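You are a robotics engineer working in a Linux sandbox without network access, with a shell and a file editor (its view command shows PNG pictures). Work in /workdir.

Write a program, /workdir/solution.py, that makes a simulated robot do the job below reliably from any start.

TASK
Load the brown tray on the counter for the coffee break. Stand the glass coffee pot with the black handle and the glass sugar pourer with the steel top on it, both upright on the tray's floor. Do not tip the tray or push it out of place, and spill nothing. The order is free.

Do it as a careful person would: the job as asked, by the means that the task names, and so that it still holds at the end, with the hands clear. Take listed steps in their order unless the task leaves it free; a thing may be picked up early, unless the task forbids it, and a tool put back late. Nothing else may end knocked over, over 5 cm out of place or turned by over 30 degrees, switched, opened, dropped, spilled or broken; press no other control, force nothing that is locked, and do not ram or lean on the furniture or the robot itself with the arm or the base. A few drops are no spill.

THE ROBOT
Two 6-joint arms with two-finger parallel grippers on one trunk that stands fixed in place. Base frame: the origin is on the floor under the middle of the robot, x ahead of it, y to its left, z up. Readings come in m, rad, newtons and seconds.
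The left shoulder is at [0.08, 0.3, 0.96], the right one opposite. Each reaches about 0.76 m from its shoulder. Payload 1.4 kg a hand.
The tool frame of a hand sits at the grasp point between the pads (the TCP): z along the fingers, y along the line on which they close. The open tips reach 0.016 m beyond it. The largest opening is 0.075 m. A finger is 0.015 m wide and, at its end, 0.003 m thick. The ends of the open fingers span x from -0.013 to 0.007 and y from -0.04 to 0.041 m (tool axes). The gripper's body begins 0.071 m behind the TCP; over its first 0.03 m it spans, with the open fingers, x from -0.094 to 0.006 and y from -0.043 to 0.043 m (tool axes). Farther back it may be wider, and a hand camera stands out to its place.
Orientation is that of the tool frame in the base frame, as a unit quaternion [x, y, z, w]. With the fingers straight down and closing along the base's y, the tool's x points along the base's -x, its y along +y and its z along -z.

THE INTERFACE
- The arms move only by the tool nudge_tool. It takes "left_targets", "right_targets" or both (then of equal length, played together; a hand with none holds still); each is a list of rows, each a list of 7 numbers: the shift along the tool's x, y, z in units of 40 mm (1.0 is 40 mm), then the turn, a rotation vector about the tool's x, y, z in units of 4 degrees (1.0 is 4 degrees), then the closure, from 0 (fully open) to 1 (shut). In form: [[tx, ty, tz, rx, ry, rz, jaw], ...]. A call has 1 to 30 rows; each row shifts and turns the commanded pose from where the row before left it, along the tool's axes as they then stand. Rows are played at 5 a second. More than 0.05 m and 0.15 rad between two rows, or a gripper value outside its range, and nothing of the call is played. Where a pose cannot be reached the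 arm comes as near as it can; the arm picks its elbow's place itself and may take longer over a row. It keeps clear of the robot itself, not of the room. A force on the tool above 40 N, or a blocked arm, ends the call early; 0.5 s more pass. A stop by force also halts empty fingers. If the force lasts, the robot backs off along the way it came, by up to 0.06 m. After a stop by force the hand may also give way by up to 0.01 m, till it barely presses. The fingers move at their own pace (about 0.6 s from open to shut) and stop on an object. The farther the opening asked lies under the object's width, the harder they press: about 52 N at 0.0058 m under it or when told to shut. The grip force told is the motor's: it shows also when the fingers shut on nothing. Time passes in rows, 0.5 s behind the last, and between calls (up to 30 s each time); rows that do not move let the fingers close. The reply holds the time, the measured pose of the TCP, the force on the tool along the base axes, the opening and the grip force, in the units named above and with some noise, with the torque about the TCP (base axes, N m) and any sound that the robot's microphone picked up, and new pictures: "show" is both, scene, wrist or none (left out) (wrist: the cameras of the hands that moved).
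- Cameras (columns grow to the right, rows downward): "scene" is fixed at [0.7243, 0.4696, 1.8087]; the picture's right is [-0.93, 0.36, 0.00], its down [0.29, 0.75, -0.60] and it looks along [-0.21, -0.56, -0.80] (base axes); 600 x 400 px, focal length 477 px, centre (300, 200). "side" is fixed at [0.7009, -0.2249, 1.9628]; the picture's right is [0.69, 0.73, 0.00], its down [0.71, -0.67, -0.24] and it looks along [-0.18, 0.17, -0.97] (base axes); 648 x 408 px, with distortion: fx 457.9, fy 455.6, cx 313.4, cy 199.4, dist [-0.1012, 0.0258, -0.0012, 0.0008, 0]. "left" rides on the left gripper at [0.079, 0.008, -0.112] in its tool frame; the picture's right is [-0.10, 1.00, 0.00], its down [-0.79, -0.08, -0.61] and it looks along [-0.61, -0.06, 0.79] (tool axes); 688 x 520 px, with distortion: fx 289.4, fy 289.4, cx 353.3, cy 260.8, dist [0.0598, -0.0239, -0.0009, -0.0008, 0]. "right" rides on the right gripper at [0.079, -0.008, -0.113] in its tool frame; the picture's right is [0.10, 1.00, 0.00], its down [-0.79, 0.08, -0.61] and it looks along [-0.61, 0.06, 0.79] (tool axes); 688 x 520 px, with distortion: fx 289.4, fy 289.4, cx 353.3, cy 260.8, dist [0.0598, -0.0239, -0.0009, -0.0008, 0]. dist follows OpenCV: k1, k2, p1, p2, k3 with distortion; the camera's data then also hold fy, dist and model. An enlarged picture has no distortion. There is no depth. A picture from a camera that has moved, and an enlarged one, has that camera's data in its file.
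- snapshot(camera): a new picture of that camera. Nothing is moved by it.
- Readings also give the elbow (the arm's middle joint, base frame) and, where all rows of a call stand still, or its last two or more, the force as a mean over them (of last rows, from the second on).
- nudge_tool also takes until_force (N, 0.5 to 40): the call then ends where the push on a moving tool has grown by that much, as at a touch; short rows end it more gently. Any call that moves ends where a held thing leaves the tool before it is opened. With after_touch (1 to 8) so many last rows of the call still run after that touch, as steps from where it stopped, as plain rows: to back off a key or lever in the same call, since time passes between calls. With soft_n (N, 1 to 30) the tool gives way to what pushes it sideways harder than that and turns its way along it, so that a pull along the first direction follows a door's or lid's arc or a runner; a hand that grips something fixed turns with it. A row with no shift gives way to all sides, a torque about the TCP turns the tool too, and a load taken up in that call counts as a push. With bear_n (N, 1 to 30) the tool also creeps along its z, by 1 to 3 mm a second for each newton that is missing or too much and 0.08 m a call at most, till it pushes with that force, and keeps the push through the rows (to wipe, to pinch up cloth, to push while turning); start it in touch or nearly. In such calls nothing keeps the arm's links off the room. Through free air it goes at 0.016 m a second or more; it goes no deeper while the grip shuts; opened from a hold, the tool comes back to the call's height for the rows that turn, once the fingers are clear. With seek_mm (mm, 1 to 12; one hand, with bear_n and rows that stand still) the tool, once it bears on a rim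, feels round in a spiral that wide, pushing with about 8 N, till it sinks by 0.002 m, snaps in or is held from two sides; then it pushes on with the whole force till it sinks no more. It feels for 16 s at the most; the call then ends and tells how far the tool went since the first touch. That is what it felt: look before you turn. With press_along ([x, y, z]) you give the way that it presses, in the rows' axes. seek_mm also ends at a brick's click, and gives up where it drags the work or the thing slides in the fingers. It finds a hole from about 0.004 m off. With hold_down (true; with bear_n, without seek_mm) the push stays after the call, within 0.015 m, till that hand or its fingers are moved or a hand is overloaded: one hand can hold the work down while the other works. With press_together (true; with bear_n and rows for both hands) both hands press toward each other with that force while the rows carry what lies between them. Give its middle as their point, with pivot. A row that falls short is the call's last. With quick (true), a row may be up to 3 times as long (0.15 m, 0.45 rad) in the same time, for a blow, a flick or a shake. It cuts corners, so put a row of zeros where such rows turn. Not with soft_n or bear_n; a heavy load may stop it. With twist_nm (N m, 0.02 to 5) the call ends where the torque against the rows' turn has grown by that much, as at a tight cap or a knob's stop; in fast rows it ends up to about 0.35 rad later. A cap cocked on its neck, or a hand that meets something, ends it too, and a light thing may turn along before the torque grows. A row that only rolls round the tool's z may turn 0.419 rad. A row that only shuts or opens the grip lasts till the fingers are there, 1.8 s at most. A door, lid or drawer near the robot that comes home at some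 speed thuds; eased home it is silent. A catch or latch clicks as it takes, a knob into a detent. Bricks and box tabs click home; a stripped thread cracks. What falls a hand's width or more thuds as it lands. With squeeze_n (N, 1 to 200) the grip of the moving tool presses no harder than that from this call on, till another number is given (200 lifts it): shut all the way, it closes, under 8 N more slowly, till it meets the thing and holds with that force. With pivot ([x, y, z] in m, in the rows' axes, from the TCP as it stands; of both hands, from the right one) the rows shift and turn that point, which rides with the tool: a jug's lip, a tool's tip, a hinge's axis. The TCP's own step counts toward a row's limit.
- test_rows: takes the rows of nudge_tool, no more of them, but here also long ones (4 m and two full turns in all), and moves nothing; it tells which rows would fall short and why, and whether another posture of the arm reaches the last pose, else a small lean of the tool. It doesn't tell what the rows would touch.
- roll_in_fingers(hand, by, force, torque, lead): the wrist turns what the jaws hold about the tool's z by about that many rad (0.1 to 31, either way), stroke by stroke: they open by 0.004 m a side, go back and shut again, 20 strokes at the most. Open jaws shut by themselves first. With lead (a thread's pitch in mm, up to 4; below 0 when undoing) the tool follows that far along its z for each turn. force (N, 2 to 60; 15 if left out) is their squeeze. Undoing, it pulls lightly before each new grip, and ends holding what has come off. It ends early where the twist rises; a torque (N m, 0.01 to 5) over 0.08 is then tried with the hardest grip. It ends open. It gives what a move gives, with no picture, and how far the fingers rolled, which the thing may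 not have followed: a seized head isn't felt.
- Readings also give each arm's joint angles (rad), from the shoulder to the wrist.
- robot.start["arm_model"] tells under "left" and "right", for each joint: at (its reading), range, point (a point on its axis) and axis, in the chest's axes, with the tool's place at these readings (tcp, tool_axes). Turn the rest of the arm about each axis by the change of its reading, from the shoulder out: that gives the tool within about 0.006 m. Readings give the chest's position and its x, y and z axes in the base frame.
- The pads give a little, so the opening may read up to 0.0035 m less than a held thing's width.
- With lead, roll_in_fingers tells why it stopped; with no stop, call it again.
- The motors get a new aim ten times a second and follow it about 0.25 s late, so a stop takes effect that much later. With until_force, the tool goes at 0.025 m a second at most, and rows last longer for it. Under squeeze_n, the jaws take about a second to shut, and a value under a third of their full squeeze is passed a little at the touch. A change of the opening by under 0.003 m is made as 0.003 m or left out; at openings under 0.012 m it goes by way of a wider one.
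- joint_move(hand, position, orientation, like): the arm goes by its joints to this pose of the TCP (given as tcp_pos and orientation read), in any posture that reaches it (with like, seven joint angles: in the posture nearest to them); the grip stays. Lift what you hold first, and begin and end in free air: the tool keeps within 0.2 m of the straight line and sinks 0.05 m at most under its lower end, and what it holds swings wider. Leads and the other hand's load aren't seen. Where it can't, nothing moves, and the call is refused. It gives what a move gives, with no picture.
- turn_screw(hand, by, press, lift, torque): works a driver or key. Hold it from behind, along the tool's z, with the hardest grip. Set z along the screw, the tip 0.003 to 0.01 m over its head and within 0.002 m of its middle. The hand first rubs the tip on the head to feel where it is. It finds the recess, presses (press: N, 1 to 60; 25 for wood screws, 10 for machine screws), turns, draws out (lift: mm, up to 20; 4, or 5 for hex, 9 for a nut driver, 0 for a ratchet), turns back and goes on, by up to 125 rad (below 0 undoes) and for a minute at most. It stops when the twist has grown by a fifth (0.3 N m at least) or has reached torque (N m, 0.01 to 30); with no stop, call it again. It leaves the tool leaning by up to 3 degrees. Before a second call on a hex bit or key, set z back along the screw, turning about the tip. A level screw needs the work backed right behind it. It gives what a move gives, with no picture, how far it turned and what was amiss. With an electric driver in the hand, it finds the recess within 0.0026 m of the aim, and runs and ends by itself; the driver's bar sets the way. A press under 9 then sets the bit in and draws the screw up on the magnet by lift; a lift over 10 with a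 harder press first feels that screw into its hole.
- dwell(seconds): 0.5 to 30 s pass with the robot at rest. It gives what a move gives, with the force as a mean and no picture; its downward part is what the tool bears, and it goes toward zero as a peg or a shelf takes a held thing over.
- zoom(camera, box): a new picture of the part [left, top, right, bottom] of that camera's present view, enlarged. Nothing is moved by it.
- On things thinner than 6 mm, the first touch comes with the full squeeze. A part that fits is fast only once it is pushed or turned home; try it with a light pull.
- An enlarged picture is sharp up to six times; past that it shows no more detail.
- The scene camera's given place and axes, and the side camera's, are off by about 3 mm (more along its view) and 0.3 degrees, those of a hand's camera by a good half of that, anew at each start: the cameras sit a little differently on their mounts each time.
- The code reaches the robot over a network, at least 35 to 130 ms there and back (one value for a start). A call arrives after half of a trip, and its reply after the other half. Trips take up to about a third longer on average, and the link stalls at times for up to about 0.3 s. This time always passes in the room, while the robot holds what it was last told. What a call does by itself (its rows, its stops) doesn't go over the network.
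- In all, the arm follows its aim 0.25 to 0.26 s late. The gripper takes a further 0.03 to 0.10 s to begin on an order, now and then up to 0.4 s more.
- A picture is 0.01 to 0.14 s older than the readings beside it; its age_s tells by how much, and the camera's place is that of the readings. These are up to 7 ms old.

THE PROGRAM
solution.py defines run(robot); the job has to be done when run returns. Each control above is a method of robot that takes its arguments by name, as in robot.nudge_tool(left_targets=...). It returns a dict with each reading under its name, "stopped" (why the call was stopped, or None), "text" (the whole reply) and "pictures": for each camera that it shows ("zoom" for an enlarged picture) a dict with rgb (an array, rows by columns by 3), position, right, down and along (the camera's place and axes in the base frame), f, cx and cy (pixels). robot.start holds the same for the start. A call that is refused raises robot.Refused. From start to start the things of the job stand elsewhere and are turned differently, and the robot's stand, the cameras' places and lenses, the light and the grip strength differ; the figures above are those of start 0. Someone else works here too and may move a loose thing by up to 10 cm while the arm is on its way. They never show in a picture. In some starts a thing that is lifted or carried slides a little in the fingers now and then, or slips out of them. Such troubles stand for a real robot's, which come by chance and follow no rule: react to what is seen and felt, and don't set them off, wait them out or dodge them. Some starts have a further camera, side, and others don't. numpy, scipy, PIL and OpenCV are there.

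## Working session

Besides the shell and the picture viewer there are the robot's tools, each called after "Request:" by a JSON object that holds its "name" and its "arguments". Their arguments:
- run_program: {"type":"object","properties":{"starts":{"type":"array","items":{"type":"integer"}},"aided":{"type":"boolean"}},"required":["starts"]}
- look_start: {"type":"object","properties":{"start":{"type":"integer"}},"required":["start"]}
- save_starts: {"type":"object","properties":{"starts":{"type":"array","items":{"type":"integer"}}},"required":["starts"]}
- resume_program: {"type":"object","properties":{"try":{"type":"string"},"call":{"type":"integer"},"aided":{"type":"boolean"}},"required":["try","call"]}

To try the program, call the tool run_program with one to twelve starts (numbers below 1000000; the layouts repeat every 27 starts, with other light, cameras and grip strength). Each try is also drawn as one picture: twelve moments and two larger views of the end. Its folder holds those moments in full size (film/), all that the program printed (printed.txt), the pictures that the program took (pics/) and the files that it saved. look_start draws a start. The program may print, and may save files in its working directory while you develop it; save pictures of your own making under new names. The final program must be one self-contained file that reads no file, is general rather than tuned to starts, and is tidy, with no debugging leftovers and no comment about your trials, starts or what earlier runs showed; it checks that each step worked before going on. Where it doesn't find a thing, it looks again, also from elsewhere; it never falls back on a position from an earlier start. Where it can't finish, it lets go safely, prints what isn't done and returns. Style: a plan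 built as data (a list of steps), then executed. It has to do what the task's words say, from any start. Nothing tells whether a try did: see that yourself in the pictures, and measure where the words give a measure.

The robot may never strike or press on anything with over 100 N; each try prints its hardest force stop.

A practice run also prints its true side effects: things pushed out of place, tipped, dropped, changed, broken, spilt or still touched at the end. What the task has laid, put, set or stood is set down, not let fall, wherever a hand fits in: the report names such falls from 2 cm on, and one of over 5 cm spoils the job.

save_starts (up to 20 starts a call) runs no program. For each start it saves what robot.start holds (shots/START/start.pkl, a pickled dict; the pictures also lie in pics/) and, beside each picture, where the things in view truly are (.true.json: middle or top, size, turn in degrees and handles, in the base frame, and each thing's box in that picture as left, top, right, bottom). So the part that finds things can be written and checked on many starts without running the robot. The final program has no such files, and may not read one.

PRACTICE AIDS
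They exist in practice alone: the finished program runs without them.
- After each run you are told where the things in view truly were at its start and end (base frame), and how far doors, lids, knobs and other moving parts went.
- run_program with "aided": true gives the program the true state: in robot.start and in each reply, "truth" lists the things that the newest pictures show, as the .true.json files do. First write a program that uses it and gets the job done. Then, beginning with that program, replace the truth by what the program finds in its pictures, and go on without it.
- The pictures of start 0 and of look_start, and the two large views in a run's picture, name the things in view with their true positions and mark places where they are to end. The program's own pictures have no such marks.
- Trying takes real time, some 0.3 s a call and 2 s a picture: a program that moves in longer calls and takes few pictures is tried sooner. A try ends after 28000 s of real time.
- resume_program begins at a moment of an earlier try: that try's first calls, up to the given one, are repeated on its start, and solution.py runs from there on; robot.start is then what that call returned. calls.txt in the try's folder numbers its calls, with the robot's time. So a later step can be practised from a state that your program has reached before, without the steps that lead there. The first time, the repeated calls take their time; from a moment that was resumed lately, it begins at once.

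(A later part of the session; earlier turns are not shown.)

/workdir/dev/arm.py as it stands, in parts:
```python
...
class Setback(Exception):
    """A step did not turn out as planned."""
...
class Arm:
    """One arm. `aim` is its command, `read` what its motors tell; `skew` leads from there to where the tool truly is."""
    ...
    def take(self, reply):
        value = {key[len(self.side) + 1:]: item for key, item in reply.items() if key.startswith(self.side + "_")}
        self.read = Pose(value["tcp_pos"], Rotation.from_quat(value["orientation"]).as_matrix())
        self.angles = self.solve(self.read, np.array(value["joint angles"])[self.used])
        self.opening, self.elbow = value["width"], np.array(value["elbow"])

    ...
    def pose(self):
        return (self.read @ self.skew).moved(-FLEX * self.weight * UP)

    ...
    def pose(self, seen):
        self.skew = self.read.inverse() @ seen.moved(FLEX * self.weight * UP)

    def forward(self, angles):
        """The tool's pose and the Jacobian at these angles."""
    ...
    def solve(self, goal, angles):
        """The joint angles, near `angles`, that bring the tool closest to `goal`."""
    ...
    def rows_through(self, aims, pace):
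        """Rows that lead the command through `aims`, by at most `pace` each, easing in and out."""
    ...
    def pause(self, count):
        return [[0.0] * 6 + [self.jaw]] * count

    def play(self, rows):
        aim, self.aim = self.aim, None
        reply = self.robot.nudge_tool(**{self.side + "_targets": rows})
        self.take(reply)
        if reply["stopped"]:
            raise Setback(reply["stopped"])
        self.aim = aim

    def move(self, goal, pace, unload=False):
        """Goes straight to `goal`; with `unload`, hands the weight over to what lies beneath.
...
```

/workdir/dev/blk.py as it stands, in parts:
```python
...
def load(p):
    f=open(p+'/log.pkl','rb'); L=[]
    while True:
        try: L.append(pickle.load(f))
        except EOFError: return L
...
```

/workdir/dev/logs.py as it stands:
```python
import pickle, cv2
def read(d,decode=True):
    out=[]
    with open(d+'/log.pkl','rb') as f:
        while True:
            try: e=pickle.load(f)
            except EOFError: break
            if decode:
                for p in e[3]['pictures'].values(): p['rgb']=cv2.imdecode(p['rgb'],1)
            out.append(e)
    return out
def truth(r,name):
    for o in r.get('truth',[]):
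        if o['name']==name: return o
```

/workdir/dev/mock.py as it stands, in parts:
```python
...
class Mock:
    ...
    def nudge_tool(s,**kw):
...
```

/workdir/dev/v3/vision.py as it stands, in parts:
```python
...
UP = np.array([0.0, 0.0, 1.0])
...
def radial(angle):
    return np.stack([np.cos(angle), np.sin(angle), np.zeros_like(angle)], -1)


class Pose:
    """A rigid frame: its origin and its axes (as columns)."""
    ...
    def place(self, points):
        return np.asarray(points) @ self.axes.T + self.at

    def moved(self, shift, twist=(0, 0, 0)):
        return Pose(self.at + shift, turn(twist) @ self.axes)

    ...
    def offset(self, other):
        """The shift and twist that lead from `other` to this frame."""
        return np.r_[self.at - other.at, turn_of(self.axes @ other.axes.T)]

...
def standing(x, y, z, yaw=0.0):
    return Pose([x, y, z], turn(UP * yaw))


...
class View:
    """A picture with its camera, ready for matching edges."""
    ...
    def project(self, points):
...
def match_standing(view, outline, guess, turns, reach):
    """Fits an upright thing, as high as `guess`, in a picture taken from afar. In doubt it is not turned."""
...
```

```bash
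cd /workdir/dev && grep "home \[" ../runs/025_start34/diag.txt | sed -n '4p;$p'; grep "home \[" ../runs/025_start7/diag.txt | sed -n '4p;$p'; grep "home \[" ../runs/025_start4/diag.txt | sed -n '4p;$p'; for d in ../runs/015_* ../runs/007_start24 ../runs/007_start28 ../runs/014_start5; do echo $d; [ -f $d/diag.txt ] && grep "skew" $d/diag.txt | sed -n '4p;$p' | cut -c1-120; done; python3 - <<'EOF'
import pickle,numpy as np
s=pickle.load(open('../shots/4/start.pkl','rb'))
m=s['arm_model']['left']
np.set_printoptions(precision=4,suppress=True)
for k in m: print(k,np.array(m[k]))
EOF
cat > exp_scan2.py <<'EOF'

np.set_printoptions(precision=2,suppress=True,linewidth=200)
def run(robot):
    arm=Arm(robot,'left'); arm.weight=3.35; arm.centre=np.array([0.03,0,0.07]); arm.jaw=1.0
    arm.aim=Pose([0.5923435938276731, -0.16964137253010736, 1.1234186131192248],Rotation.from_quat([0.12979726633682917, 0.6643739319616266, -0.19567169289305644, 0.7095579869057212]).as_matrix())
    arm.learn=lambda s:None
    home=arm.pose.moved([-0.06,0.08,0.05])
    def state():
        q=arm.solve(arm.aim,arm.angles); o=arm.aim.offset(arm.read)
        return 'z %.1f lag %.1f %.1f e %s'%(arm.read.at[2]*1e3,np.linalg.norm(o[:3])*1e3,np.degrees(np.linalg.norm(o[3:])),np.degrees(q-arm.angles)[1:4])
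    def goto(p):
        for k in range(4):
            try: arm.move(p,0.012); return True
            except Setback: print('  move blocked')
    for total,n in ((2,2),(2,5),(2,10),(1,5),(3,10)):
        if not goto(home): continue
        print('start',state())
        q=arm.solve(arm.aim,arm.angles); rows=[]
        for k in range(n):
            q[3]+=np.radians(total/n); rows+=arm.rows_through([arm.forward(q)[0]],1.0)
        try:
            arm.play(rows); print('  wrist down',total,n,state())
            arm.play(arm.pause(15)); print('  3 s later',state())
        except Setback: print('  BLOCK')
EOF
cat vision.py arm.py exp_scan2.py > ../solution.py
```

```text
   home [0.55] skew [  5.1  -1.9 -22.7   4.    4.4  -0.5]
   home [0.67] skew [-4.   2.5  2.6 -0.2 -0.8  0. ]
   home [0.59] skew [  1.1   1.2 -23.2   4.1   4.3  -0.1]
   home [0.64] skew [-3.   3.8  3.6 -0.4 -0.8  0. ]
   home [0.64] skew [ 13.6   4.1 -21.2   2.3   4.   -1. ]
   home [0.56] skew [ 4.4 -1.5  5.9  0.8 -1.6  0. ]
../runs/015_start0
   match q 0.65 [-0.2  0.3  0.2  0.1 -0.  -0. ] w 0.0750 skew [ 3.  -0.6 -7.1  2.4  1.7  1.1]
   match q 0.68 [-0.   0.1 -0.1 -0.1 -0.   0. ] w 0.0750 skew [-3.4  1.5  6.4 -0.1 -1.5 -1.7]
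../runs/015_start1
   match q 0.64 [ 0.1  0.5  0.2  0.1 -0.  -0.1] w 0.0749 skew [-5.5 -5.4  4.3 -5.8 -1.8  1.9]
   match q 0.70 [-0.1  0.2  0.6  0.1 -0.2  0. ] w 0.0749 skew [ 4.8 -0.9  3.1 -3.3 -0.6 -0.5]
../runs/015_start10
   match q 0.69 [-0.4  0.  -0.3 -0.1 -0.1 -0.2] w 0.0750 skew [-7.1  2.7  6.8 -1.2 -1.9  1.3]
   match q 0.68 [ 0.  -0.8  0.1 -0.3  0.1 -0. ] w 0.0747 skew [ 1.6 -0.   3.   0.9 -0.3  4.1]
../runs/015_start25
   match q 0.58 [-0.  -0.5 -0.4  0.1  0.1 -0.3] w 0.0749 skew [ 2.   4.9 -8.4  0.4  1.7  0.3]
   match q 0.66 [-0.2 -0.1  0.  -0.1  0.1 -0. ] w 0.0749 skew [ 1.6  5.2 -4.   0.4  1.  -0. ]
../runs/015_start4
   match q 0.65 [-1.2 -0.7  0.1 -0.   0.  -0.2] w 0.0749 skew [ 12.7   3.6 -20.5   2.3   3.9  -1. ]
   match q 0.60 [0.8 0.8 0.3 0.2 0.1 0.2] w 0.0749 skew [ 13.7   4.1 -20.7   2.3   3.9  -0.9]
../runs/015_start7
   match q 0.53 [-0.8  0.7  0.   0.4  0.1 -0.1] w 0.0750 skew [  0.1   1.7 -22.7   4.4   4.4  -0. ]
   match q 0.62 [ 0.3  0.4 -0.1 -0.1  0.2  0. ] w 0.0750 skew [-3.4  4.8  4.  -0.5 -0.4  0. ]
../runs/007_start24
../runs/007_start28
../runs/014_start5
   match q 0.61 [-0.8 -0.9 -0.5 -0.2  0.1  0. ] w 0.0751 skew [-14.3  -9.1  21.9  -2.   -5.   -1.4]
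   match q 0.46 [-2.5 -4.9 -0.1 -0.6  0.1 -1.1] w 0.0751 skew [-16.4  -5.8  24.5  -2.   -5.5  -2. ]
at [ 0.0047  0.4665  0.      1.6275  1.0411  1.5771 -0.0038]
range [[-2.5831  3.0194]
 [-1.5359  2.0595]
 [ 0.      0.    ]
 [ 0.0349  3.0543]
 [-1.5359  1.5359]
 [ 0.0349  3.1067]
 [-2.0595  2.0595]]
point [[ 0.06    0.3    -0.0409]
 [ 0.08    0.2999  0.    ]
 [ 0.08    0.2999  0.    ]
 [ 0.1988  0.2993  0.2358]
 [ 0.441   0.2982  0.1653]
 [ 0.4809  0.2981  0.0916]
 [ 0.4417  0.2985  0.056 ]]
axis [[ 0.      0.     -1.    ]
 [ 0.0046  1.      0.    ]
 [ 0.      0.      0.    ]
 [ 0.0046  1.      0.    ]
 [ 0.0046  1.      0.    ]
 [ 1.     -0.0046  0.0064]
 [-0.0065 -0.0063  1.    ]]
slides [False False False False False False False]
tcp [ 0.3985  0.2997 -0.0753]
tool_axes [[-0.9999  0.0084 -0.0064]
 [ 0.0084  0.9999  0.0064]
 [ 0.0065  0.0063 -1.    ]]
```

Request:
{"name": "resume_program", "arguments": {"try": "025_start31", "call": 61}}

```text
start 31: the program ran to its end; ended at 166 s after 15 calls; force stops 0; side effects: carafe is still touched; picture: runs/027_start31/film.png
truly, at the start (base frame, m): glass carafe middle [0.602, 0.14, 0.982], turned 180.0 degrees; fruit tray middle [0.649, -0.212, 0.925], turned 0.0 degrees; sugar pourer middle [0.666, -0.397, 0.977], turned -177.0 degrees; dishwasher start key middle [0.474, -0.156, 0.826], slid to -0.0 (shut 0.0, open 0.002); dishwasher cancel key middle [0.474, -0.086, 0.826], slid to -0.0 (shut 0.0, open 0.002)
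truly, at the end (base frame, m): glass carafe middle [0.573, -0.098, 1.048], turned 153.0 degrees; fruit tray middle [0.649, -0.212, 0.925], turned 0.0 degrees; sugar pourer middle [0.666, -0.397, 0.977], turned -177.0 degrees; dishwasher cancel key middle [0.474, -0.086, 0.826], slid to -0.0 (shut 0.0, open 0.002); dishwasher start key middle [0.474, -0.156, 0.826], slid to -0.0 (shut 0.0, open 0.002); vanilla coffee pod middle [0.848, -0.276, 1.024], turned -148.0 degrees; morning roast coffee pod middle [0.848, -0.276, 1.147], turned -149.0 degrees; morning roast coffee pod middle [0.848, -0.276, 1.208], turned -148.0 degrees; pod brewer lid middle [0.905, -0.054, 1.215], turned to -0.0 degrees (shut 0.0, open 75.0); caramel coffee pod middle [0.894, -0.247, 1.085], turned -148.0 degrees; morning roast coffee pod middle [0.895, -0.247, 1.147], turned -148.0 degrees; pod brewer ten oz key middle [0.912, -0.087, 1.231], slid to -0.0 (shut 0.0, open 0.002); pod brewer eight oz key middle [0.912, -0.055, 1.231], slid to -0.0 (shut 0.0, open 0.002); pod brewer six oz key middle [0.912, -0.023, 1.231], slid to -0.0 (shut 0.0, open 0.002); morning roast coffee pod middle [0.941, -0.218, 1.085], turned -148.0 degrees; carafe brewer twenty-two oz key middle [0.912, 0.055, 1.231], slid to -0.0 (shut 0.0, open 0.002)
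truly, parts that move: dishwasher start key slides from 0 (shut) to 2 (open) mm: -0 at the start, -0 to -0 on the way, -0 at the end; dishwasher cancel key slides from 0 (shut) to 2 (open) mm: -0 at the start, -0 to -0 on the way, -0 at the end; pod carousel rack turns from 0 (shut) to 360 (open) degrees: -0 at the start, -0 to -0 on the way, -0 at the end; pod brewer lid turns from 0 (shut) to 75 (open) degrees: -0 at the start, -0 to -0 on the way, -0 at the end; pod brewer ten oz key slides from 0 (shut) to 2 (open) mm: -0 at the start, -0 to -0 on the way, -0 at the end; pod brewer eight oz key slides from 0 (shut) to 2 (open) mm: -0 at the start, -0 to -0 on the way, -0 at the end; pod brewer six oz key slides from 0 (shut) to 2 (open) mm: -0 at the start, -0 to -0 on the way, -0 at the end; carafe brewer twenty-two oz key slides from 0 (shut) to 2 (open) mm: -0 at the start, -0 to -0 on the way, -0 at the end
start z 1123.7 lag 41.3 7.2 e [-1.02 -1.22 -5.01]
  wrist down 2 2 z 1116.8 lag 40.0 7.0 e [-1.   -1.18 -4.84]
  3 s later z 1116.1 lag 40.7 7.1 e [-1.03 -1.22 -4.85]
start z 1127.6 lag 37.4 6.9 e [-0.94 -0.75 -5.21]
  wrist down 2 5 z 1116.3 lag 40.5 7.0 e [-1.04 -1.24 -4.74]
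  3 s later z 1116.0 lag 40.8 7.1 e [-1.06 -1.24 -4.76]
start z 1126.7 lag 38.3 7.0 e [-0.95 -0.84 -5.21]
  wrist down 2 10 z 1117.3 lag 39.5 6.9 e [-0.95 -1.19 -4.85]
  3 s later z 1116.4 lag 40.4 7.1 e [-1.01 -1.19 -4.9 ]
start z 1126.5 lag 38.5 7.0 e [-0.81 -1.11 -5.07]
  wrist down 1 5 z 1122.3 lag 38.6 6.9 e [-0.89 -1.07 -5.  ]
  3 s later z 1121.9 lag 39.0 6.9 e [-0.92 -1.1  -4.96]
start z 1124.5 lag 40.5 7.2 e [-0.97 -1.11 -5.15]
  wrist down 3 10 z 1110.9 lag 41.8 7.4 e [-1.06 -1.16 -5.2 ]
  3 s later z 1110.6 lag 42.1 7.5 e [-1.13 -1.05 -5.32]
```

```bash
cd /workdir/dev && cat > exp_scan3.py <<'EOF'

np.set_printoptions(precision=2,suppress=True,linewidth=200)
def run(robot):
    arm=Arm(robot,'left'); arm.weight=3.35; arm.centre=np.array([0.03,0,0.07]); arm.jaw=1.0
    arm.aim=Pose([0.5923435938276731, -0.16964137253010736, 1.1234186131192248],Rotation.from_quat([0.12979726633682917, 0.6643739319616266, -0.19567169289305644, 0.7095579869057212]).as_matrix())
    arm.learn=lambda s:None
    home=arm.pose.moved([-0.06,0.08,0.05])
    def state():
        q=arm.solve(arm.aim,arm.angles); o=arm.aim.offset(arm.read)
        return 'z %.1f lag %.1f %.1f e %s'%(arm.read.at[2]*1e3,np.linalg.norm(o[:3])*1e3,np.degrees(np.linalg.norm(o[3:])),np.degrees(q-arm.angles)[1:4])
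    def goto(p):
        for k in range(5):
            try: arm.move(p,0.012); return True
            except Setback: print('  move blocked')
    def play(rows,**kw):
        aim,arm.aim=arm.aim,None
        r=robot.nudge_tool(left_targets=rows,**kw); arm.take(r)
        if r['stopped']: raise Setback(r['stopped'][:70])
        arm.aim=aim
    def lift(deg,n):
        q=arm.solve(arm.aim,arm.angles); rows=[]
        for k in range(n):
            q[1:4]-=np.radians(deg/n)*np.array([1.2,1,1]); rows+=arm.rows_through([arm.forward(q)[0]],1.0)
        return rows
    for label,kw,tail in (('plain moving',{},0),('plain still',{},3),('soft',dict(soft_n=30),3),('until',dict(until_force=30),3)):
        if not goto(home): continue
        print(label,'start',state())
        try:
            play(lift(1.8,4)+arm.pause(tail),**kw); print('  up',state())
            for k in range(4):
                play(lift(0.25,1)+arm.pause(tail),**kw); print('  up',state())
        except Setback as s: print('  BLOCK',s)
EOF
cat vision.py arm.py exp_scan3.py > ../solution.py
```

```text
(no output)
```

Request:
{"name": "resume_program", "arguments": {"try": "025_start31", "call": 61}}

```text
start 31: the program ran to its end; ended at 151 s after 11 calls; force stops 0; side effects: carafe is still touched; carafe does not stay where it was left; picture: runs/028_start31/film.png
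truly, at the start (base frame, m): glass carafe middle [0.602, 0.14, 0.982], turned 180.0 degrees; fruit tray middle [0.649, -0.212, 0.925], turned 0.0 degrees; sugar pourer middle [0.666, -0.397, 0.977], turned -177.0 degrees; dishwasher start key middle [0.474, -0.156, 0.826], slid to -0.0 (shut 0.0, open 0.002); dishwasher cancel key middle [0.474, -0.086, 0.826], slid to -0.0 (shut 0.0, open 0.002)
truly, at the end (base frame, m): glass carafe middle [0.572, -0.097, 1.047], turned 153.0 degrees; fruit tray middle [0.65, -0.213, 0.925], turned 0.0 degrees; sugar pourer middle [0.666, -0.397, 0.977], turned -177.0 degrees; dishwasher cancel key middle [0.474, -0.086, 0.826], slid to -0.0 (shut 0.0, open 0.002); dishwasher start key middle [0.474, -0.156, 0.826], slid to -0.0 (shut 0.0, open 0.002); vanilla coffee pod middle [0.848, -0.276, 1.024], turned -148.0 degrees; morning roast coffee pod middle [0.848, -0.276, 1.147], turned -149.0 degrees; morning roast coffee pod middle [0.848, -0.276, 1.208], turned -148.0 degrees; pod brewer lid middle [0.905, -0.054, 1.215], turned to -0.0 degrees (shut 0.0, open 75.0); caramel coffee pod middle [0.894, -0.247, 1.085], turned -148.0 degrees; morning roast coffee pod middle [0.895, -0.247, 1.147], turned -148.0 degrees; pod brewer ten oz key middle [0.912, -0.087, 1.231], slid to -0.0 (shut 0.0, open 0.002); pod brewer eight oz key middle [0.912, -0.055, 1.231], slid to -0.0 (shut 0.0, open 0.002); pod brewer six oz key middle [0.912, -0.023, 1.231], slid to -0.0 (shut 0.0, open 0.002); morning roast coffee pod middle [0.941, -0.218, 1.085], turned -148.0 degrees; carafe brewer twenty-two oz key middle [0.912, 0.055, 1.231], slid to -0.0 (shut 0.0, open 0.002)
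truly, parts that move: dishwasher start key slides from 0 (shut) to 2 (open) mm: -0 at the start, -0 to -0 on the way, -0 at the end; dishwasher cancel key slides from 0 (shut) to 2 (open) mm: -0 at the start, -0 to -0 on the way, -0 at the end; pod carousel rack turns from 0 (shut) to 360 (open) degrees: -0 at the start, -0 to -0 on the way, -0 at the end; pod brewer lid turns from 0 (shut) to 75 (open) degrees: -0 at the start, -0 to -0 on the way, -0 at the end; pod brewer ten oz key slides from 0 (shut) to 2 (open) mm: -0 at the start, -0 to -0 on the way, -0 at the end; pod brewer eight oz key slides from 0 (shut) to 2 (open) mm: -0 at the start, -0 to -0 on the way, -0 at the end; pod brewer six oz key slides from 0 (shut) to 2 (open) mm: -0 at the start, -0 to -0 on the way, -0 at the end; carafe brewer twenty-two oz key slides from 0 (shut) to 2 (open) mm: -0 at the start, -0 to -0 on the way, -0 at the end
plain moving start z 1122.1 lag 42.9 7.6 e [-1.07 -1.16 -5.4 ]
  BLOCK stopped in row 4 (left hand): the arm was blocked; the commanded pose 
plain still start z 1126.7 lag 38.3 7.0 e [-0.83 -1.05 -5.09]
  BLOCK stopped in row 7 (left hand): the arm was blocked; the commanded pose 
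soft start z 1126.6 lag 38.4 7.0 e [-0.92 -0.87 -5.26]
  BLOCK stopped in row 7 (left hand): the arm was blocked; the commanded pose 
until start z 1127.6 lag 37.4 6.9 e [-0.71 -1.11 -5.04]
  BLOCK stopped in row 7 (left hand): the arm was blocked; the commanded pose
```

```bash
cd /workdir/dev && head -12 ../runs/025_start31/diag.txt | tail -8 | cut -c1-130; cat > camerr.py <<'EOF'
import sys,pickle,numpy as np
from logs import read,truth
exec(open('vision.py').read())
np.set_printoptions(precision=1,suppress=True,linewidth=200)
H={'fruit tray':(0.03,tray_outline),'glass carafe':(0.143,pot_outline),'sugar pourer':(0.135,pourer_outline)}
def tp(o):
    y=np.radians(o['yaw']); c=np.array(o['centre'])
    if o['name']=='glass carafe': c=c-.03*radial(np.array(y))
    return standing(c[0],c[1],c[2]-H[o['name']][0]/2,y)
if __name__=='__main__':
  L=read('../runs/'+sys.argv[1]); T={}
  for c in('scene','side'):
    if c in L[0][3]['pictures']: p=L[0][3]['pictures'][c]; print(c,np.array(p['position'])*1e3,p['f'])
  for i,(tag,name,kw,r) in enumerate(L[:int(sys.argv[2])]):
    for o in r.get('truth',[]): T[o['name']]=o
    if name!='zoom': continue
    v=View(r['pictures']['zoom'],1.5)
    n=min(H,key=lambda n:np.linalg.norm(v.project(tp(T[n]).place(UP*H[n][0]/2))-v.size/2)); g=tp(T[n])
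    f=match_standing(v,H[n][1],g,[0],0.02)
    print(i,tag[:7],kw['camera'],n,'q %.2f'%f.quality,(f.pose.at-g.at)*1e3,'lean %.1f/%d'%(np.degrees(f.pose.lean),T[n]['tilt']),'at',g.at*1e3)
EOF
python3 camerr.py 025_start31 62
```

```text
SURVEY  #6
   sight tray [0.78, 0.88] err [-9.6  1.1 -0. ] yaw 0.3 lean 1.0/0 foot 0.910
   sight coffee pot [0.77, 0.62] err [-9.   1.2 -0.5] yaw 0.0 lean 0.5/0 foot 0.910
   sight sugar pourer [0.55, 0.55] err [-3.6  3.   0.5] yaw 0.0 lean 0.1/0 foot 0.910
CHOOSE coffee pot #15
   grip (0.065, 0.11, 79) spot [ 651.8 -186.3  914. ] 153
APPROACH coffee pot #15
   move miss [-0.8  0.6 -1.2  0.   0.1  0.3] W 0.00 #16
scene [ 497.8  664.7 1604.7] 541.0
side [ 337.1  163.  1922.6] 358.2
8 survey  scene fruit tray q 0.85 [-6.7  8.   0. ] lean 1.1/0 at [ 649. -212.  910.]
9 survey  side fruit tray q 0.85 [ 1.5 -0.8  0. ] lean 0.8/0 at [ 649. -212.  910.]
11 survey  scene glass carafe q 0.77 [-8.5  7.5  0. ] lean 0.4/0 at [632.  140.  910.5]
12 survey  side glass carafe q 0.61 [-4.3 -1.9  0. ] lean 1.0/0 at [632.  140.  910.5]
14 survey  scene sugar pourer q 0.54 [-6.7  9.9  0. ] lean 0.4/0 at [ 666.  -397.   909.5]
15 survey  side sugar pourer q 0.56 [ 1.6 -0.4  0. ] lean 0.2/0 at [ 666.  -397.   909.5]
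17 approac scene glass carafe q 0.78 [-8.5  7.5  0. ] lean 0.4/0 at [632.  140.  910.5]
18 approac side glass carafe q 0.61 [-4.2 -2.2  0. ] lean 1.1/0 at [632.  140.  910.5]
21 approac scene glass carafe q 0.75 [-8.5  7.5  0. ] lean 0.4/0 at [632.  140.  910.5]
22 approac side glass carafe q 0.61 [-4.3 -2.1  0. ] lean 1.1/0 at [632.  140.  910.5]
40 line_up scene fruit tray q 0.59 [-6.6  6.4  0. ] lean 0.5/0 at [ 649. -212.  910.]
41 line_up side fruit tray q 0.66 [ 1.6 -0.7  0. ] lean 0.4/0 at [ 649. -212.  910.]
42 line_up scene sugar pourer q 0.36 [-6.8 10.   0. ] lean 0.4/0 at [ 666.  -397.   909.5]
43 line_up side sugar pourer q 0.51 [ 1.9 -0.3  0. ] lean 0.3/0 at [ 666.  -397.   909.5]
44 line_up scene glass carafe q 0.69 [-8.6 15.3  0. ] lean 1.2/2 at [ 659.7 -181.6  940.5]
45 line_up side glass carafe q 0.41 [-2.4  1.5  0. ] lean 1.0/2 at [ 659.7 -181.6  940.5]
55 line_up scene fruit tray q 0.68 [-6.6  8.3  0. ] lean 1.2/0 at [ 649. -212.  910.]
56 line_up side fruit tray q 0.62 [-16.5  -0.9   0. ] lean 0.3/0 at [ 649. -212.  910.]
57 line_up scene sugar pourer q 0.33 [-6.2 12.   0. ] lean 0.4/0 at [ 666.  -397.   909.5]
58 line_up side sugar pourer q 0.53 [ 1.7 -0.1  0. ] lean 0.3/0 at [ 666.  -397.   909.5]
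59 line_up scene glass carafe q 0.67 [-7.7 13.7  0. ] lean 0.2/1 at [ 665.7 -192.6  945.5]
60 line_up side glass carafe q 0.41 [-1.7  0.7  0. ] lean 0.2/1 at [ 665.7 -192.6  945.5]
```

```bash
cd /workdir/dev && ls && cat build.sh && wc -l vision.py arm.py job.py && cat vision.py
```

```text
aimat.py
arm.py
arm_old.py
base.py
blk.py
blk2.py
blk3.py
blk4.py
blk5.py
blk6.py
build.sh
calib.py
calib2.py
cam.py
camerr.py
draw.py
exp1.py
exp_block.py
exp_block2.py
exp_block3.py
exp_block4.py
exp_common.py
exp_scan.py
exp_scan2.py
exp_scan3.py
find.py
fr2.pkl
fr2.py
fr3.py
fr4.py
fr5.py
fric.py
job.py
kin.py
logs.py
mock.py
mont.py
pz.py
rec.py
rect.py
show.py
sl.py
t1.py
t2.py
t3.py
t4.py
t5.py
trailer.py
v2
v3
vision.py
vision_old.py
#!/bin/bash
cd /workdir/dev
if [ "$1" = final ]; then cat vision.py arm.py job.py > ../solution.py; else cat vision.py arm.py job.py rec.py trailer.py $2 > ../solution.py; fi
python3 -m py_compile ../solution.py && rm -rf ../__pycache__
  419 vision.py
  188 arm.py
  445 job.py
 1052 total
import itertools
from collections import namedtuple
from contextlib import suppress
from dataclasses import dataclass

import cv2
import numpy as np
from scipy.spatial.distance import cdist
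from scipy.spatial.transform import Rotation

# ---------------------------------------------------------------- geometry

UP = np.array([0.0, 0.0, 1.0])


def turn(vector):
    return Rotation.from_rotvec(vector).as_matrix()


def turn_of(matrix):
    return Rotation.from_matrix(matrix).as_rotvec()


def unit(v):
    return v / (np.linalg.norm(v, axis=-1, keepdims=True) + 1e-12)


def radial(angle):
    return np.stack([np.cos(angle), np.sin(angle), np.zeros_like(angle)], -1)


class Pose:
    """A rigid frame: its origin and its axes (as columns)."""

    def __init__(self, at, axes):
        self.at, self.axes = np.array(at, float), np.array(axes, float)

    def __matmul__(self, other):
        return Pose(self.place(other.at), self.axes @ other.axes)

    def inverse(self):
        return Pose(-self.at @ self.axes, self.axes.T)

    def place(self, points):
        return np.asarray(points) @ self.axes.T + self.at

    def moved(self, shift, twist=(0, 0, 0)):
        return Pose(self.at + shift, turn(twist) @ self.axes)

    def swung(self, twist, pivot):
        return Pose(pivot + turn(twist) @ (self.at - pivot), turn(twist) @ self.axes)

    def offset(self, other):
        """The shift and twist that lead from `other` to this frame."""
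        return np.r_[self.at - other.at, turn_of(self.axes @ other.axes.T)]

    @property
    def yaw(self):
        return np.arctan2(self.axes[1, 0], self.axes[0, 0])

    @property
    def lean(self):
        return np.arccos(np.clip(self.axes[2, 2], -1, 1))


def standing(x, y, z, yaw=0.0):
    return Pose([x, y, z], turn(UP * yaw))


def extent(offset, lever):
    """The size of a shift and twist, the twist taken at the end of `lever`."""
    return max(np.linalg.norm(offset[:3]), lever * np.linalg.norm(offset[3:]))


# ---------------------------------------------------------------- shapes
# A shape has its origin in the middle of its foot. Its outline, as seen from `eye`, is an array
# of edge samples: point, tangent, way into the thing, and the change of colour along that way.

ANY = np.zeros(3)
DARK = -np.ones(3) / 3
PALE = np.ones(3) / 3
BROWN = np.array([1.2, -1.0, -0.6])


def edges(points, tangents, inward, contrast):
    return np.stack(np.broadcast_arrays(points, tangents, inward, contrast), 1)


def ring(radius, height, count, eye, contrast=ANY, inward=None):
    """Samples of a level circle, and which of them face the eye."""
    out = radial((np.arange(count) + 0.5) * 2 * np.pi / count)
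    points = out * radius + UP * height
    facing = ((eye - points) * out).sum(1) > 0
    return edges(points, np.cross(UP, out), -out if inward is None else inward, contrast), facing


def flanks(low, high, count, eye, contrast=ANY):
    """The two silhouette lines of a cone between two (radius, height) pairs."""
    slope = (high[0] - low[0]) / (high[1] - low[1])
    cosine = (low[0] + slope * (eye[2] - low[1])) / max(np.hypot(*eye[:2]), 1e-6)
    if abs(cosine) > 0.95:
        return np.zeros((0, 4, 3))
    out = radial(np.arctan2(eye[1], eye[0]) + np.repeat([1, -1], count) * np.arccos(cosine))
    share = np.tile((np.arange(count) + 0.5) / count, 2)[:, None]
    profile = np.array(low) + share * np.subtract(high, low)
    return edges(out * profile[:, :1] + UP * profile[:, 1:], out * slope + UP, -out, contrast)


COLLAR_LOW, COLLAR_WAIST, COLLAR_TOP, COLLAR_WALL = (0.0507, 0.1148), (0.0478, 0.126), (0.0511, 0.143), 0.0027
TUBE = 0.0084
HANDLE = np.array([[0.052, 0, 0.1338], [0.080, 0, 0.1338], [0.088, 0, 0.1314], [0.095, 0, 0.1268],
                   [0.100, 0, 0.119], [0.1018, 0, 0.110], [0.1078, 0, 0.0315]])


def spine(line, count):
    run = np.r_[0, np.cumsum(np.linalg.norm(np.diff(line, axis=0), axis=1))]
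    at = np.linspace(0, run[-1], count + 1)
    knots = np.stack([np.interp(at, run, column) for column in line.T], 1)
    return (knots[1:] + knots[:-1]) / 2, unit(np.diff(knots, axis=0))


def collar_outline(eye):
    parts = [flanks(COLLAR_LOW, COLLAR_WAIST, 3, eye, DARK), flanks(COLLAR_WAIST, COLLAR_TOP, 3, eye, DARK)]
    for (radius, height), way in ((COLLAR_TOP, -1), (COLLAR_LOW, 1)):
        samples, facing = ring(radius, height, 48, eye, DARK)
        inner = facing == ((eye[2] - height) * way < 0)
        samples[inner, 0] += COLLAR_WALL * samples[inner, 2]
        samples[inner, 2] *= -1
        samples[:, 2] = 0.1 * samples[:, 2] + way * UP
        parts.append(samples[~behind_collar(samples[:, 0], eye, 0.01)])
    return np.concatenate(parts)


def behind_collar(points, eye, beyond):
    """Whether the sight line through each point meets the collar farther than `beyond` from it."""
    ray = unit(eye - points)
    a, b = (ray[:, :2] ** 2).sum(1) + 1e-9, (points[:, :2] * ray[:, :2]).sum(1)
    root = b * b - a * ((points[:, :2] ** 2).sum(1) - COLLAR_WAIST[0] ** 2)
    run = (-b[:, None] + np.sqrt(np.abs(root))[:, None] * [-1, 1]) / a[:, None]
    height = points[:, 2:] + run * ray[:, 2:]
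    inside = (height > COLLAR_LOW[1] - 0.001) & (height < COLLAR_TOP[1] + 0.001) & (np.abs(run) > beyond)
    return (root > 0) & inside.any(1)


def pot_outline(eye):
    middle, along = spine(HANDLE, 28)
    ray = unit(eye - middle)
    side = unit(np.cross(along, ray))
    parts = []
    for step in range(8):
        out = side * np.cos(step * np.pi / 4) + np.cross(ray, side) * np.sin(step * np.pi / 4)
        parts.append(edges(middle + TUBE * out, np.cross(ray, out), -out, DARK)[:None if step % 4 == 0 else 16])
    tip, facing = ring(TUBE, 0.0, 12, eye - HANDLE[-1], DARK, UP)
    tip[:, 0] += HANDLE[-1]
    handle = np.concatenate(parts + [tip[facing == (eye[2] > HANDLE[-1, 2])]])
    samples = np.concatenate([collar_outline(eye), handle[~behind_collar(handle[:, 0], eye, 0.0)]])
    gaps = np.linalg.norm(np.cross(middle[:-2] - samples[:, :1], unit(eye - samples[:, :1])), axis=2)
    return samples[gaps.min(1) > 0.96 * TUBE]


GLASS_FOOT, GLASS_LOW, GLASS_HIGH = (0.032, 0.0), (0.0341, 0.004), (0.0295, 0.09)
SUGAR_LOW, SUGAR_SEAM, SUGAR_TOP = (0.0299, 0.0044), (0.028, 0.073), (0.0277, 0.0857)
CAP_LOW, CAP_HIGH, CAP_TOP, CAP_HOLE = (0.0268, 0.1148), (0.0271, 0.125), (0.0132, 0.135), (0.0029, 0.135)


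def near_half(circle, count, eye, contrast=ANY, inward=None):
    samples, facing = ring(*circle, count, eye, contrast, inward)
    return samples[facing]


def pourer_outline(eye):
    parts = [flanks(SUGAR_LOW, SUGAR_TOP, 14, eye), flanks(CAP_LOW, CAP_HIGH, 3, eye),
             near_half(SUGAR_LOW, 44, eye, PALE, UP), near_half(SUGAR_TOP, 36, eye), near_half(CAP_LOW, 32, eye)]
    if eye[2] > 0.3:
        parts += [flanks(GLASS_LOW, GLASS_HIGH, 8, eye), ring(*CAP_HIGH, 36, eye)[0],
                  ring(*CAP_TOP, 16, eye)[0], ring(*CAP_HOLE, 8, eye, DARK)[0]]
    else:
        parts += [near_half(CAP_HIGH, 32, eye), near_half(GLASS_FOOT, 28, eye, DARK, UP)]
        parts += [near_half((SUGAR_SEAM[0], SUGAR_SEAM[1] - 0.0007 * way), 24, eye, DARK, way * UP) for way in (1, -1)]
    return np.concatenate(parts)


TRAY_HALF, TRAY_HEIGHT, TRAY_WALL, TRAY_FLOOR = np.array([0.11, 0.10]), 0.03, 0.004, 0.004


def tray_outline(eye):
    parts = []
    for index, out in enumerate(radial(np.arange(4) * np.pi / 2)):
        along = np.cross(UP, out)
        half, length = TRAY_HALF[index % 2], TRAY_HALF[1 - index % 2] - 0.012
        line = out * half + np.linspace(-length, length, 22)[:, None] * along
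        if eye @ out > half:
            parts.append(edges(line, along, UP - out, BROWN))
        else:
            parts.append(edges(line + UP * TRAY_HEIGHT, along, -UP - out, BROWN))
    return np.concatenate(parts)


# ---------------------------------------------------------------- pictures

class View:
    """A picture with its camera, ready for matching edges."""

    def __init__(self, picture, blur=1.0):
        self.camera = Pose(picture["position"], np.array([picture[k] for k in ("right", "down", "along")]).T)
        self.focal = np.array([picture["f"], picture.get("fy", picture["f"])])
        self.centre = np.array([picture["cx"], picture["cy"]]) - 0.5
        self.dist = np.array(picture.get("dist", np.zeros(5)))
        self.rgb = np.asarray(picture["rgb"])
        self.size = np.array(self.rgb.shape[1::-1])
        self.hidden = np.zeros(self.rgb.shape[:2], np.uint8)
        shade = cv2.GaussianBlur(np.log(self.rgb.astype(np.float32) + 20), (0, 0), blur)
        self.slopes = [cv2.Sobel(shade, cv2.CV_32F, *order) * blur / 8 for order in ((1, 0), (0, 1))]
        self.maps = {}

    def project(self, points):
        local = (points - self.camera.at) @ self.camera.axes
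        x, y = np.moveaxis(local[..., :2] / np.maximum(local[..., 2:], 0.01), -1, 0)
        k1, k2, p1, p2, k3 = self.dist
        r = np.minimum(x * x + y * y, 2.5)
        scale = 1 + r * (k1 + r * (k2 + r * k3))
        bent = [x * scale + 2 * p1 * x * y + p2 * (r + 2 * x * x), y * scale + p1 * (r + 2 * y * y) + 2 * p2 * x * y]
        return np.stack(bent, -1) * self.focal + self.centre

    def ray(self, pixel):
        matrix = np.array([[self.focal[0], 0, self.centre[0]], [0, self.focal[1], self.centre[1]], [0, 0, 1]])
        flat = cv2.undistortPoints(np.reshape(pixel, (1, 1, 2)).astype(float), matrix, self.dist).ravel()
        return unit(self.camera.axes @ np.r_[flat, 1])

    def hide(self, points):
        hull = cv2.convexHull(np.clip(self.project(points), -20000, 20000).astype(np.int32))
        cv2.fillConvexPoly(self.hidden, hull, 1)

    def shows(self, pixels):
        inside = ((pixels > 2) & (pixels < self.size - 3)).all(-1)
        column, row = np.moveaxis(np.clip(pixels, 0, self.size - 1).astype(int), -1, 0)
        return inside & (self.hidden[row, column] == 0)

    def trace(self, outline, pose):
        """The outline's samples, their pixels and their inward normals in the picture."""
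        samples = outline(pose.inverse().place(self.camera.at))
        pixels = self.project(pose.place(samples[:, 0]))
        along, inward = (self.project(pose.place(samples[:, 0] + 1e-4 * samples[:, k])) - pixels for k in (1, 2))
        normals = unit(along[:, ::-1] * [1, -1])
        return samples, pixels, normals * np.where((normals * inward).sum(1) < 0, -1, 1)[:, None]


def edge_strength(slopes, normals, contrast):
    """How steeply the colour changes along the normals as it should, and how much that is like an edge."""
    across = slopes[0] * normals[..., :1] + slopes[1] * normals[..., 1:]
    along = slopes[1] * normals[..., :1] - slopes[0] * normals[..., 1:]
    known = np.abs(contrast).sum(-1) > 0
    wanted = np.where(known, np.maximum((across * contrast).sum(-1), 0), np.sqrt((across ** 2).mean(-1)))
    stray = np.where(known, (along * contrast).sum(-1) ** 2, (along ** 2).mean(-1))
    return wanted, wanted ** 2 / (wanted ** 2 + 6 * stray + 0.02 ** 2)


WAYS = 24


def likeness_maps(view, contrast):
    """For each direction of the normal, how much each pixel is like such an edge, above its surroundings."""
    key = tuple(contrast)
    if key not in view.maps:
        maps = []
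        for normal in radial(np.arange(WAYS) * 2 * np.pi / WAYS)[:, :2].astype(np.float32):
            like = edge_strength(view.slopes, normal, contrast.astype(np.float32))[1]
            maps.append((like - 0.7 * cv2.blur(like, (15, 15))) * (view.hidden == 0))
        view.maps[key] = np.pad(np.array(maps, np.float32), ((0, 0), (1, 1), (1, 1)))
    return view.maps[key]


def slide(view, contrasts, pixels, normals, reach, stride):
    """Slides edge samples over the picture; gives the best score and the shift in pixels."""
    ways = np.round(np.arctan2(normals[:, 1], normals[:, 0]) * WAYS / (2 * np.pi)).astype(int) % WAYS
    shifts = np.arange(-reach, reach + 1, stride)
    columns, rows = (np.clip(np.round(pixels[:, k, None]).astype(int) + shifts + 1, 0, view.size[k] + 1) for k in (0, 1))
    score = np.zeros((len(shifts), len(shifts)))
    for contrast in np.unique(contrasts, axis=0):
        pick = (contrasts == contrast).all(1)
        score += likeness_maps(view, contrast)[ways[pick, None, None], rows[pick, :, None], columns[pick, None, :]].sum(0)
    row, column = np.unravel_index(score.argmax(), score.shape)
    return score[row, column] / len(pixels), np.array([shifts[column], shifts[row]])


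def middle_of(view, outline, pose):
    return pose.place(outline(pose.inverse().place(view.camera.at))[:, 0].mean(0))


def slid(view, outline, pose, reach, level, stride=2):
    """The best score and pose near `pose`: at the same height if `level`, else at the same distance."""
    samples, pixels, normals = view.trace(outline, pose)
    middle = pose.place(samples[:, 0].mean(0))
    distance = np.linalg.norm(middle - view.camera.at)
    score, shift = slide(view, samples[:, 3], pixels, normals, int(reach * view.focal[0] / distance) + 1, stride)
    ray = view.ray(view.project(middle) + shift)
    if level:
        return score, pose.moved(view.camera.at - middle + ray * (middle[2] - view.camera.at[2]) / min(ray[2], -0.05))
    return score, pose.swung(np.cross(unit(middle - view.camera.at), ray), view.camera.at)


def nearest_edges(view, outline, pose, reach):
    """For each visible sample: its point, normal, the pixel of the best edge near it and how good that is."""
    samples, pixels, normals = view.trace(outline, pose)
    seen = view.shows(pixels) & view.shows(pixels - 3 * normals)
    samples, pixels, normals = samples[seen], pixels[seen], normals[seen]
    if not seen.any():
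        return samples[:, 0], normals, pixels, np.zeros(0)
    steps = np.arange(-reach - 0.5, reach + 0.75, 0.5)
    grid = (pixels[:, None] + steps[:, None] * normals[:, None]).astype(np.float32)
    slopes = [cv2.remap(slope, grid[..., 0], grid[..., 1], cv2.INTER_CUBIC) for slope in view.slopes]
    steep, like = edge_strength(slopes, normals[:, None], samples[:, None, 3])
    peaks = (steep[:, 1:-1] >= steep[:, :-2]) & (steep[:, 1:-1] > steep[:, 2:])
    merit = peaks * like[:, 1:-1] * steep[:, 1:-1] ** 0.25 * np.exp(-(steps[1:-1] / reach) ** 2)
    index, best = np.arange(len(pixels)), merit.argmax(1) + 1
    before, peak, after = (steep[index, best + k] for k in (-1, 0, 1))
    fine = np.clip(0.25 * (after - before) / np.maximum(2 * peak - before - after, 1e-9), -0.25, 0.25)
    found = pixels + (steps[best] + fine)[:, None] * normals
    return samples[:, 0], normals, found, like[index, best] * (merit.max(1) > 0)


Fit = namedtuple("Fit", "pose quality")


def refine(view, outline, pose, prior, leeway, reaches=(5, 4, 3, 2, 2)):
    """Fits the pose to the edges. `leeway` is how far each shift and twist may stray from `prior`."""
    leeway = np.asarray(leeway, float)
    for reach in reaches:
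        points, normals, found, like = nearest_edges(view, outline, pose, reach)
        if len(points) < 12:
            return Fit(pose, 0.0)

        def misses(step):
            return ((view.project(pose.moved(step[:3], step[3:]).place(points)) - found) * normals).sum(1)

        for _ in range(3):
            miss = misses(np.zeros(6))
            slope = np.stack([(misses(step) - miss) / 1e-5 for step in 1e-5 * np.eye(6)], 1)
            weight = like / (1 + (miss / (0.35 * reach)) ** 2) ** 2 / 2.0
            stiffness = slope.T @ (weight[:, None] * slope) + np.diag(leeway ** -2.0)
            step = -np.linalg.solve(stiffness, slope.T @ (weight * miss) + pose.offset(prior) / leeway ** 2)
            pose = pose.moved(step[:3], step[3:])
    return Fit(pose, (like * np.exp(-(miss / 1.5) ** 2)).mean())


def hide_gripper(view, tool, opening):
    for side in (1, -1):
        tip = [[x, side * (opening / 2 + y), 0.018] for x in (-0.015, 0.002) for y in (-0.002, 0.005)]
        root = [[x, side * (opening / 2 + y), -0.062] for x in (-0.09, 0.008) for y in (-0.003, 0.033)]
        view.hide(tool.place(tip + root))
    view.hide(tool.place([[x, y, z] for x in (-0.09, 0.008) for y in (-0.07, 0.07) for z in (-0.06, -0.1)]))


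def hide_walls(view, tray, behind):
    """Hides those of the tray's walls that stand between the camera and the point `behind`."""
    corners = np.array([[1, 1], [1, -1], [-1, -1], [-1, 1]]) * TRAY_HALF
    ends = tray.inverse().place([view.camera.at, behind])[:, :2]
    for first, second in zip(corners, np.roll(corners, 1, axis=0)):
        out = (first + second) / 2
        if np.prod(ends @ out - out @ out) < 0:
            wall = tray.place([[*xy, z] for xy in np.linspace(first, second, 12) for z in (0, TRAY_HEIGHT + 0.004)])
            ahead = unit(wall - view.camera.at) @ view.camera.axes[:, 2] > 0.5
            if ahead.any():
                view.hide(wall[ahead])


def best_of(fits):
    return max(fits, key=lambda fit: fit.quality)


def match_close(view, outline, guess, spans, reach):
    """Fits a thing in a hand camera's picture. `spans`: the rolls, pitches, yaws and ranges to start from."""
    middle = guess.place(UP * 0.07)
    ahead = unit(middle - view.camera.at)
    across = unit(np.cross(UP, ahead))
    starts = [slid(view, outline, guess.swung(np.radians(roll * ahead + pitch * across + yaw * UP), middle)
                   .moved(ahead * farther), reach, False)
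              for roll, pitch, yaw, farther in itertools.product(*spans)]
    starts.sort(key=lambda start: -start[0])
    leeway = [0.03, 0.03, 0.03, 0.08, 0.08, 0.1]
    return best_of(refine(view, outline, pose, guess, leeway, (6, 5, 4, 3, 2, 2)) for _, pose in starts[:6])


def match_standing(view, outline, guess, turns, reach):
    """Fits an upright thing, as high as `guess`, in a picture taken from afar. In doubt it is not turned."""
    starts = sorted((slid(view, outline, guess.moved(0, UP * yaw), reach, True) for yaw in turns), key=lambda start: -start[0])
    starts = [slid(view, outline, guess, reach, True), *starts[:3]]
    unturned, *others = (refine(view, outline, pose, pose, [0.02] * 5 + [0.1]) for _, pose in starts)
    pose, quality = best_of([unturned, *(fit for fit in others if fit.quality > unturned.quality + 0.03)])
    ray = middle_of(view, outline, pose) - view.camera.at
    in_view = view.shows(view.trace(outline, pose)[1]).mean()
    return Fit(pose.moved(ray * (guess.at[2] - pose.at[2]) / ray[2]), quality * min(1.0, 2 * in_view))


def merged(fits, eyes, guess, leeway):
    """The pose within `leeway` of `guess` that best suits the fits, each seen from its own eye."""
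    stiffness, pull = np.diag(np.power(leeway, -2.0)), np.zeros(3)
    for fit, eye in zip(fits, eyes):
        ray = unit(fit.pose.at + 0.1 * UP - eye)
        across = (np.eye(3) - np.outer(ray, ray)) * (fit.quality / 0.0012) ** 2
        stiffness, pull = stiffness + across, pull + across @ (fit.pose.at - guess.at)
    twist = np.mean([fit.pose.offset(fits[0].pose)[3:] for fit in fits], axis=0)
    return Pose(guess.at + np.linalg.solve(stiffness, pull), turn(twist) @ fits[0].pose.axes)


COUNTER = 0.91
WORK_AREA = ((0.53, 0.83), (-0.55, 0.45))


def sweep(view, outline, turns, tile):
    """The likeliest places of a thing on the counter, best first."""
    grid = (np.arange(low + tile / 2, high + tile / 2, tile) for low, high in WORK_AREA)
    found = [slid(view, outline, standing(x, y, COUNTER, yaw), 0.7 * tile, True, 1)
             for x, y, yaw in itertools.product(*grid, turns)]
    places = []
    for _, pose in sorted(found, key=lambda item: -item[0]):
        if all(np.linalg.norm(pose.at - other.at) > 0.03 for other in places):
            places.append(pose)
    return places
```

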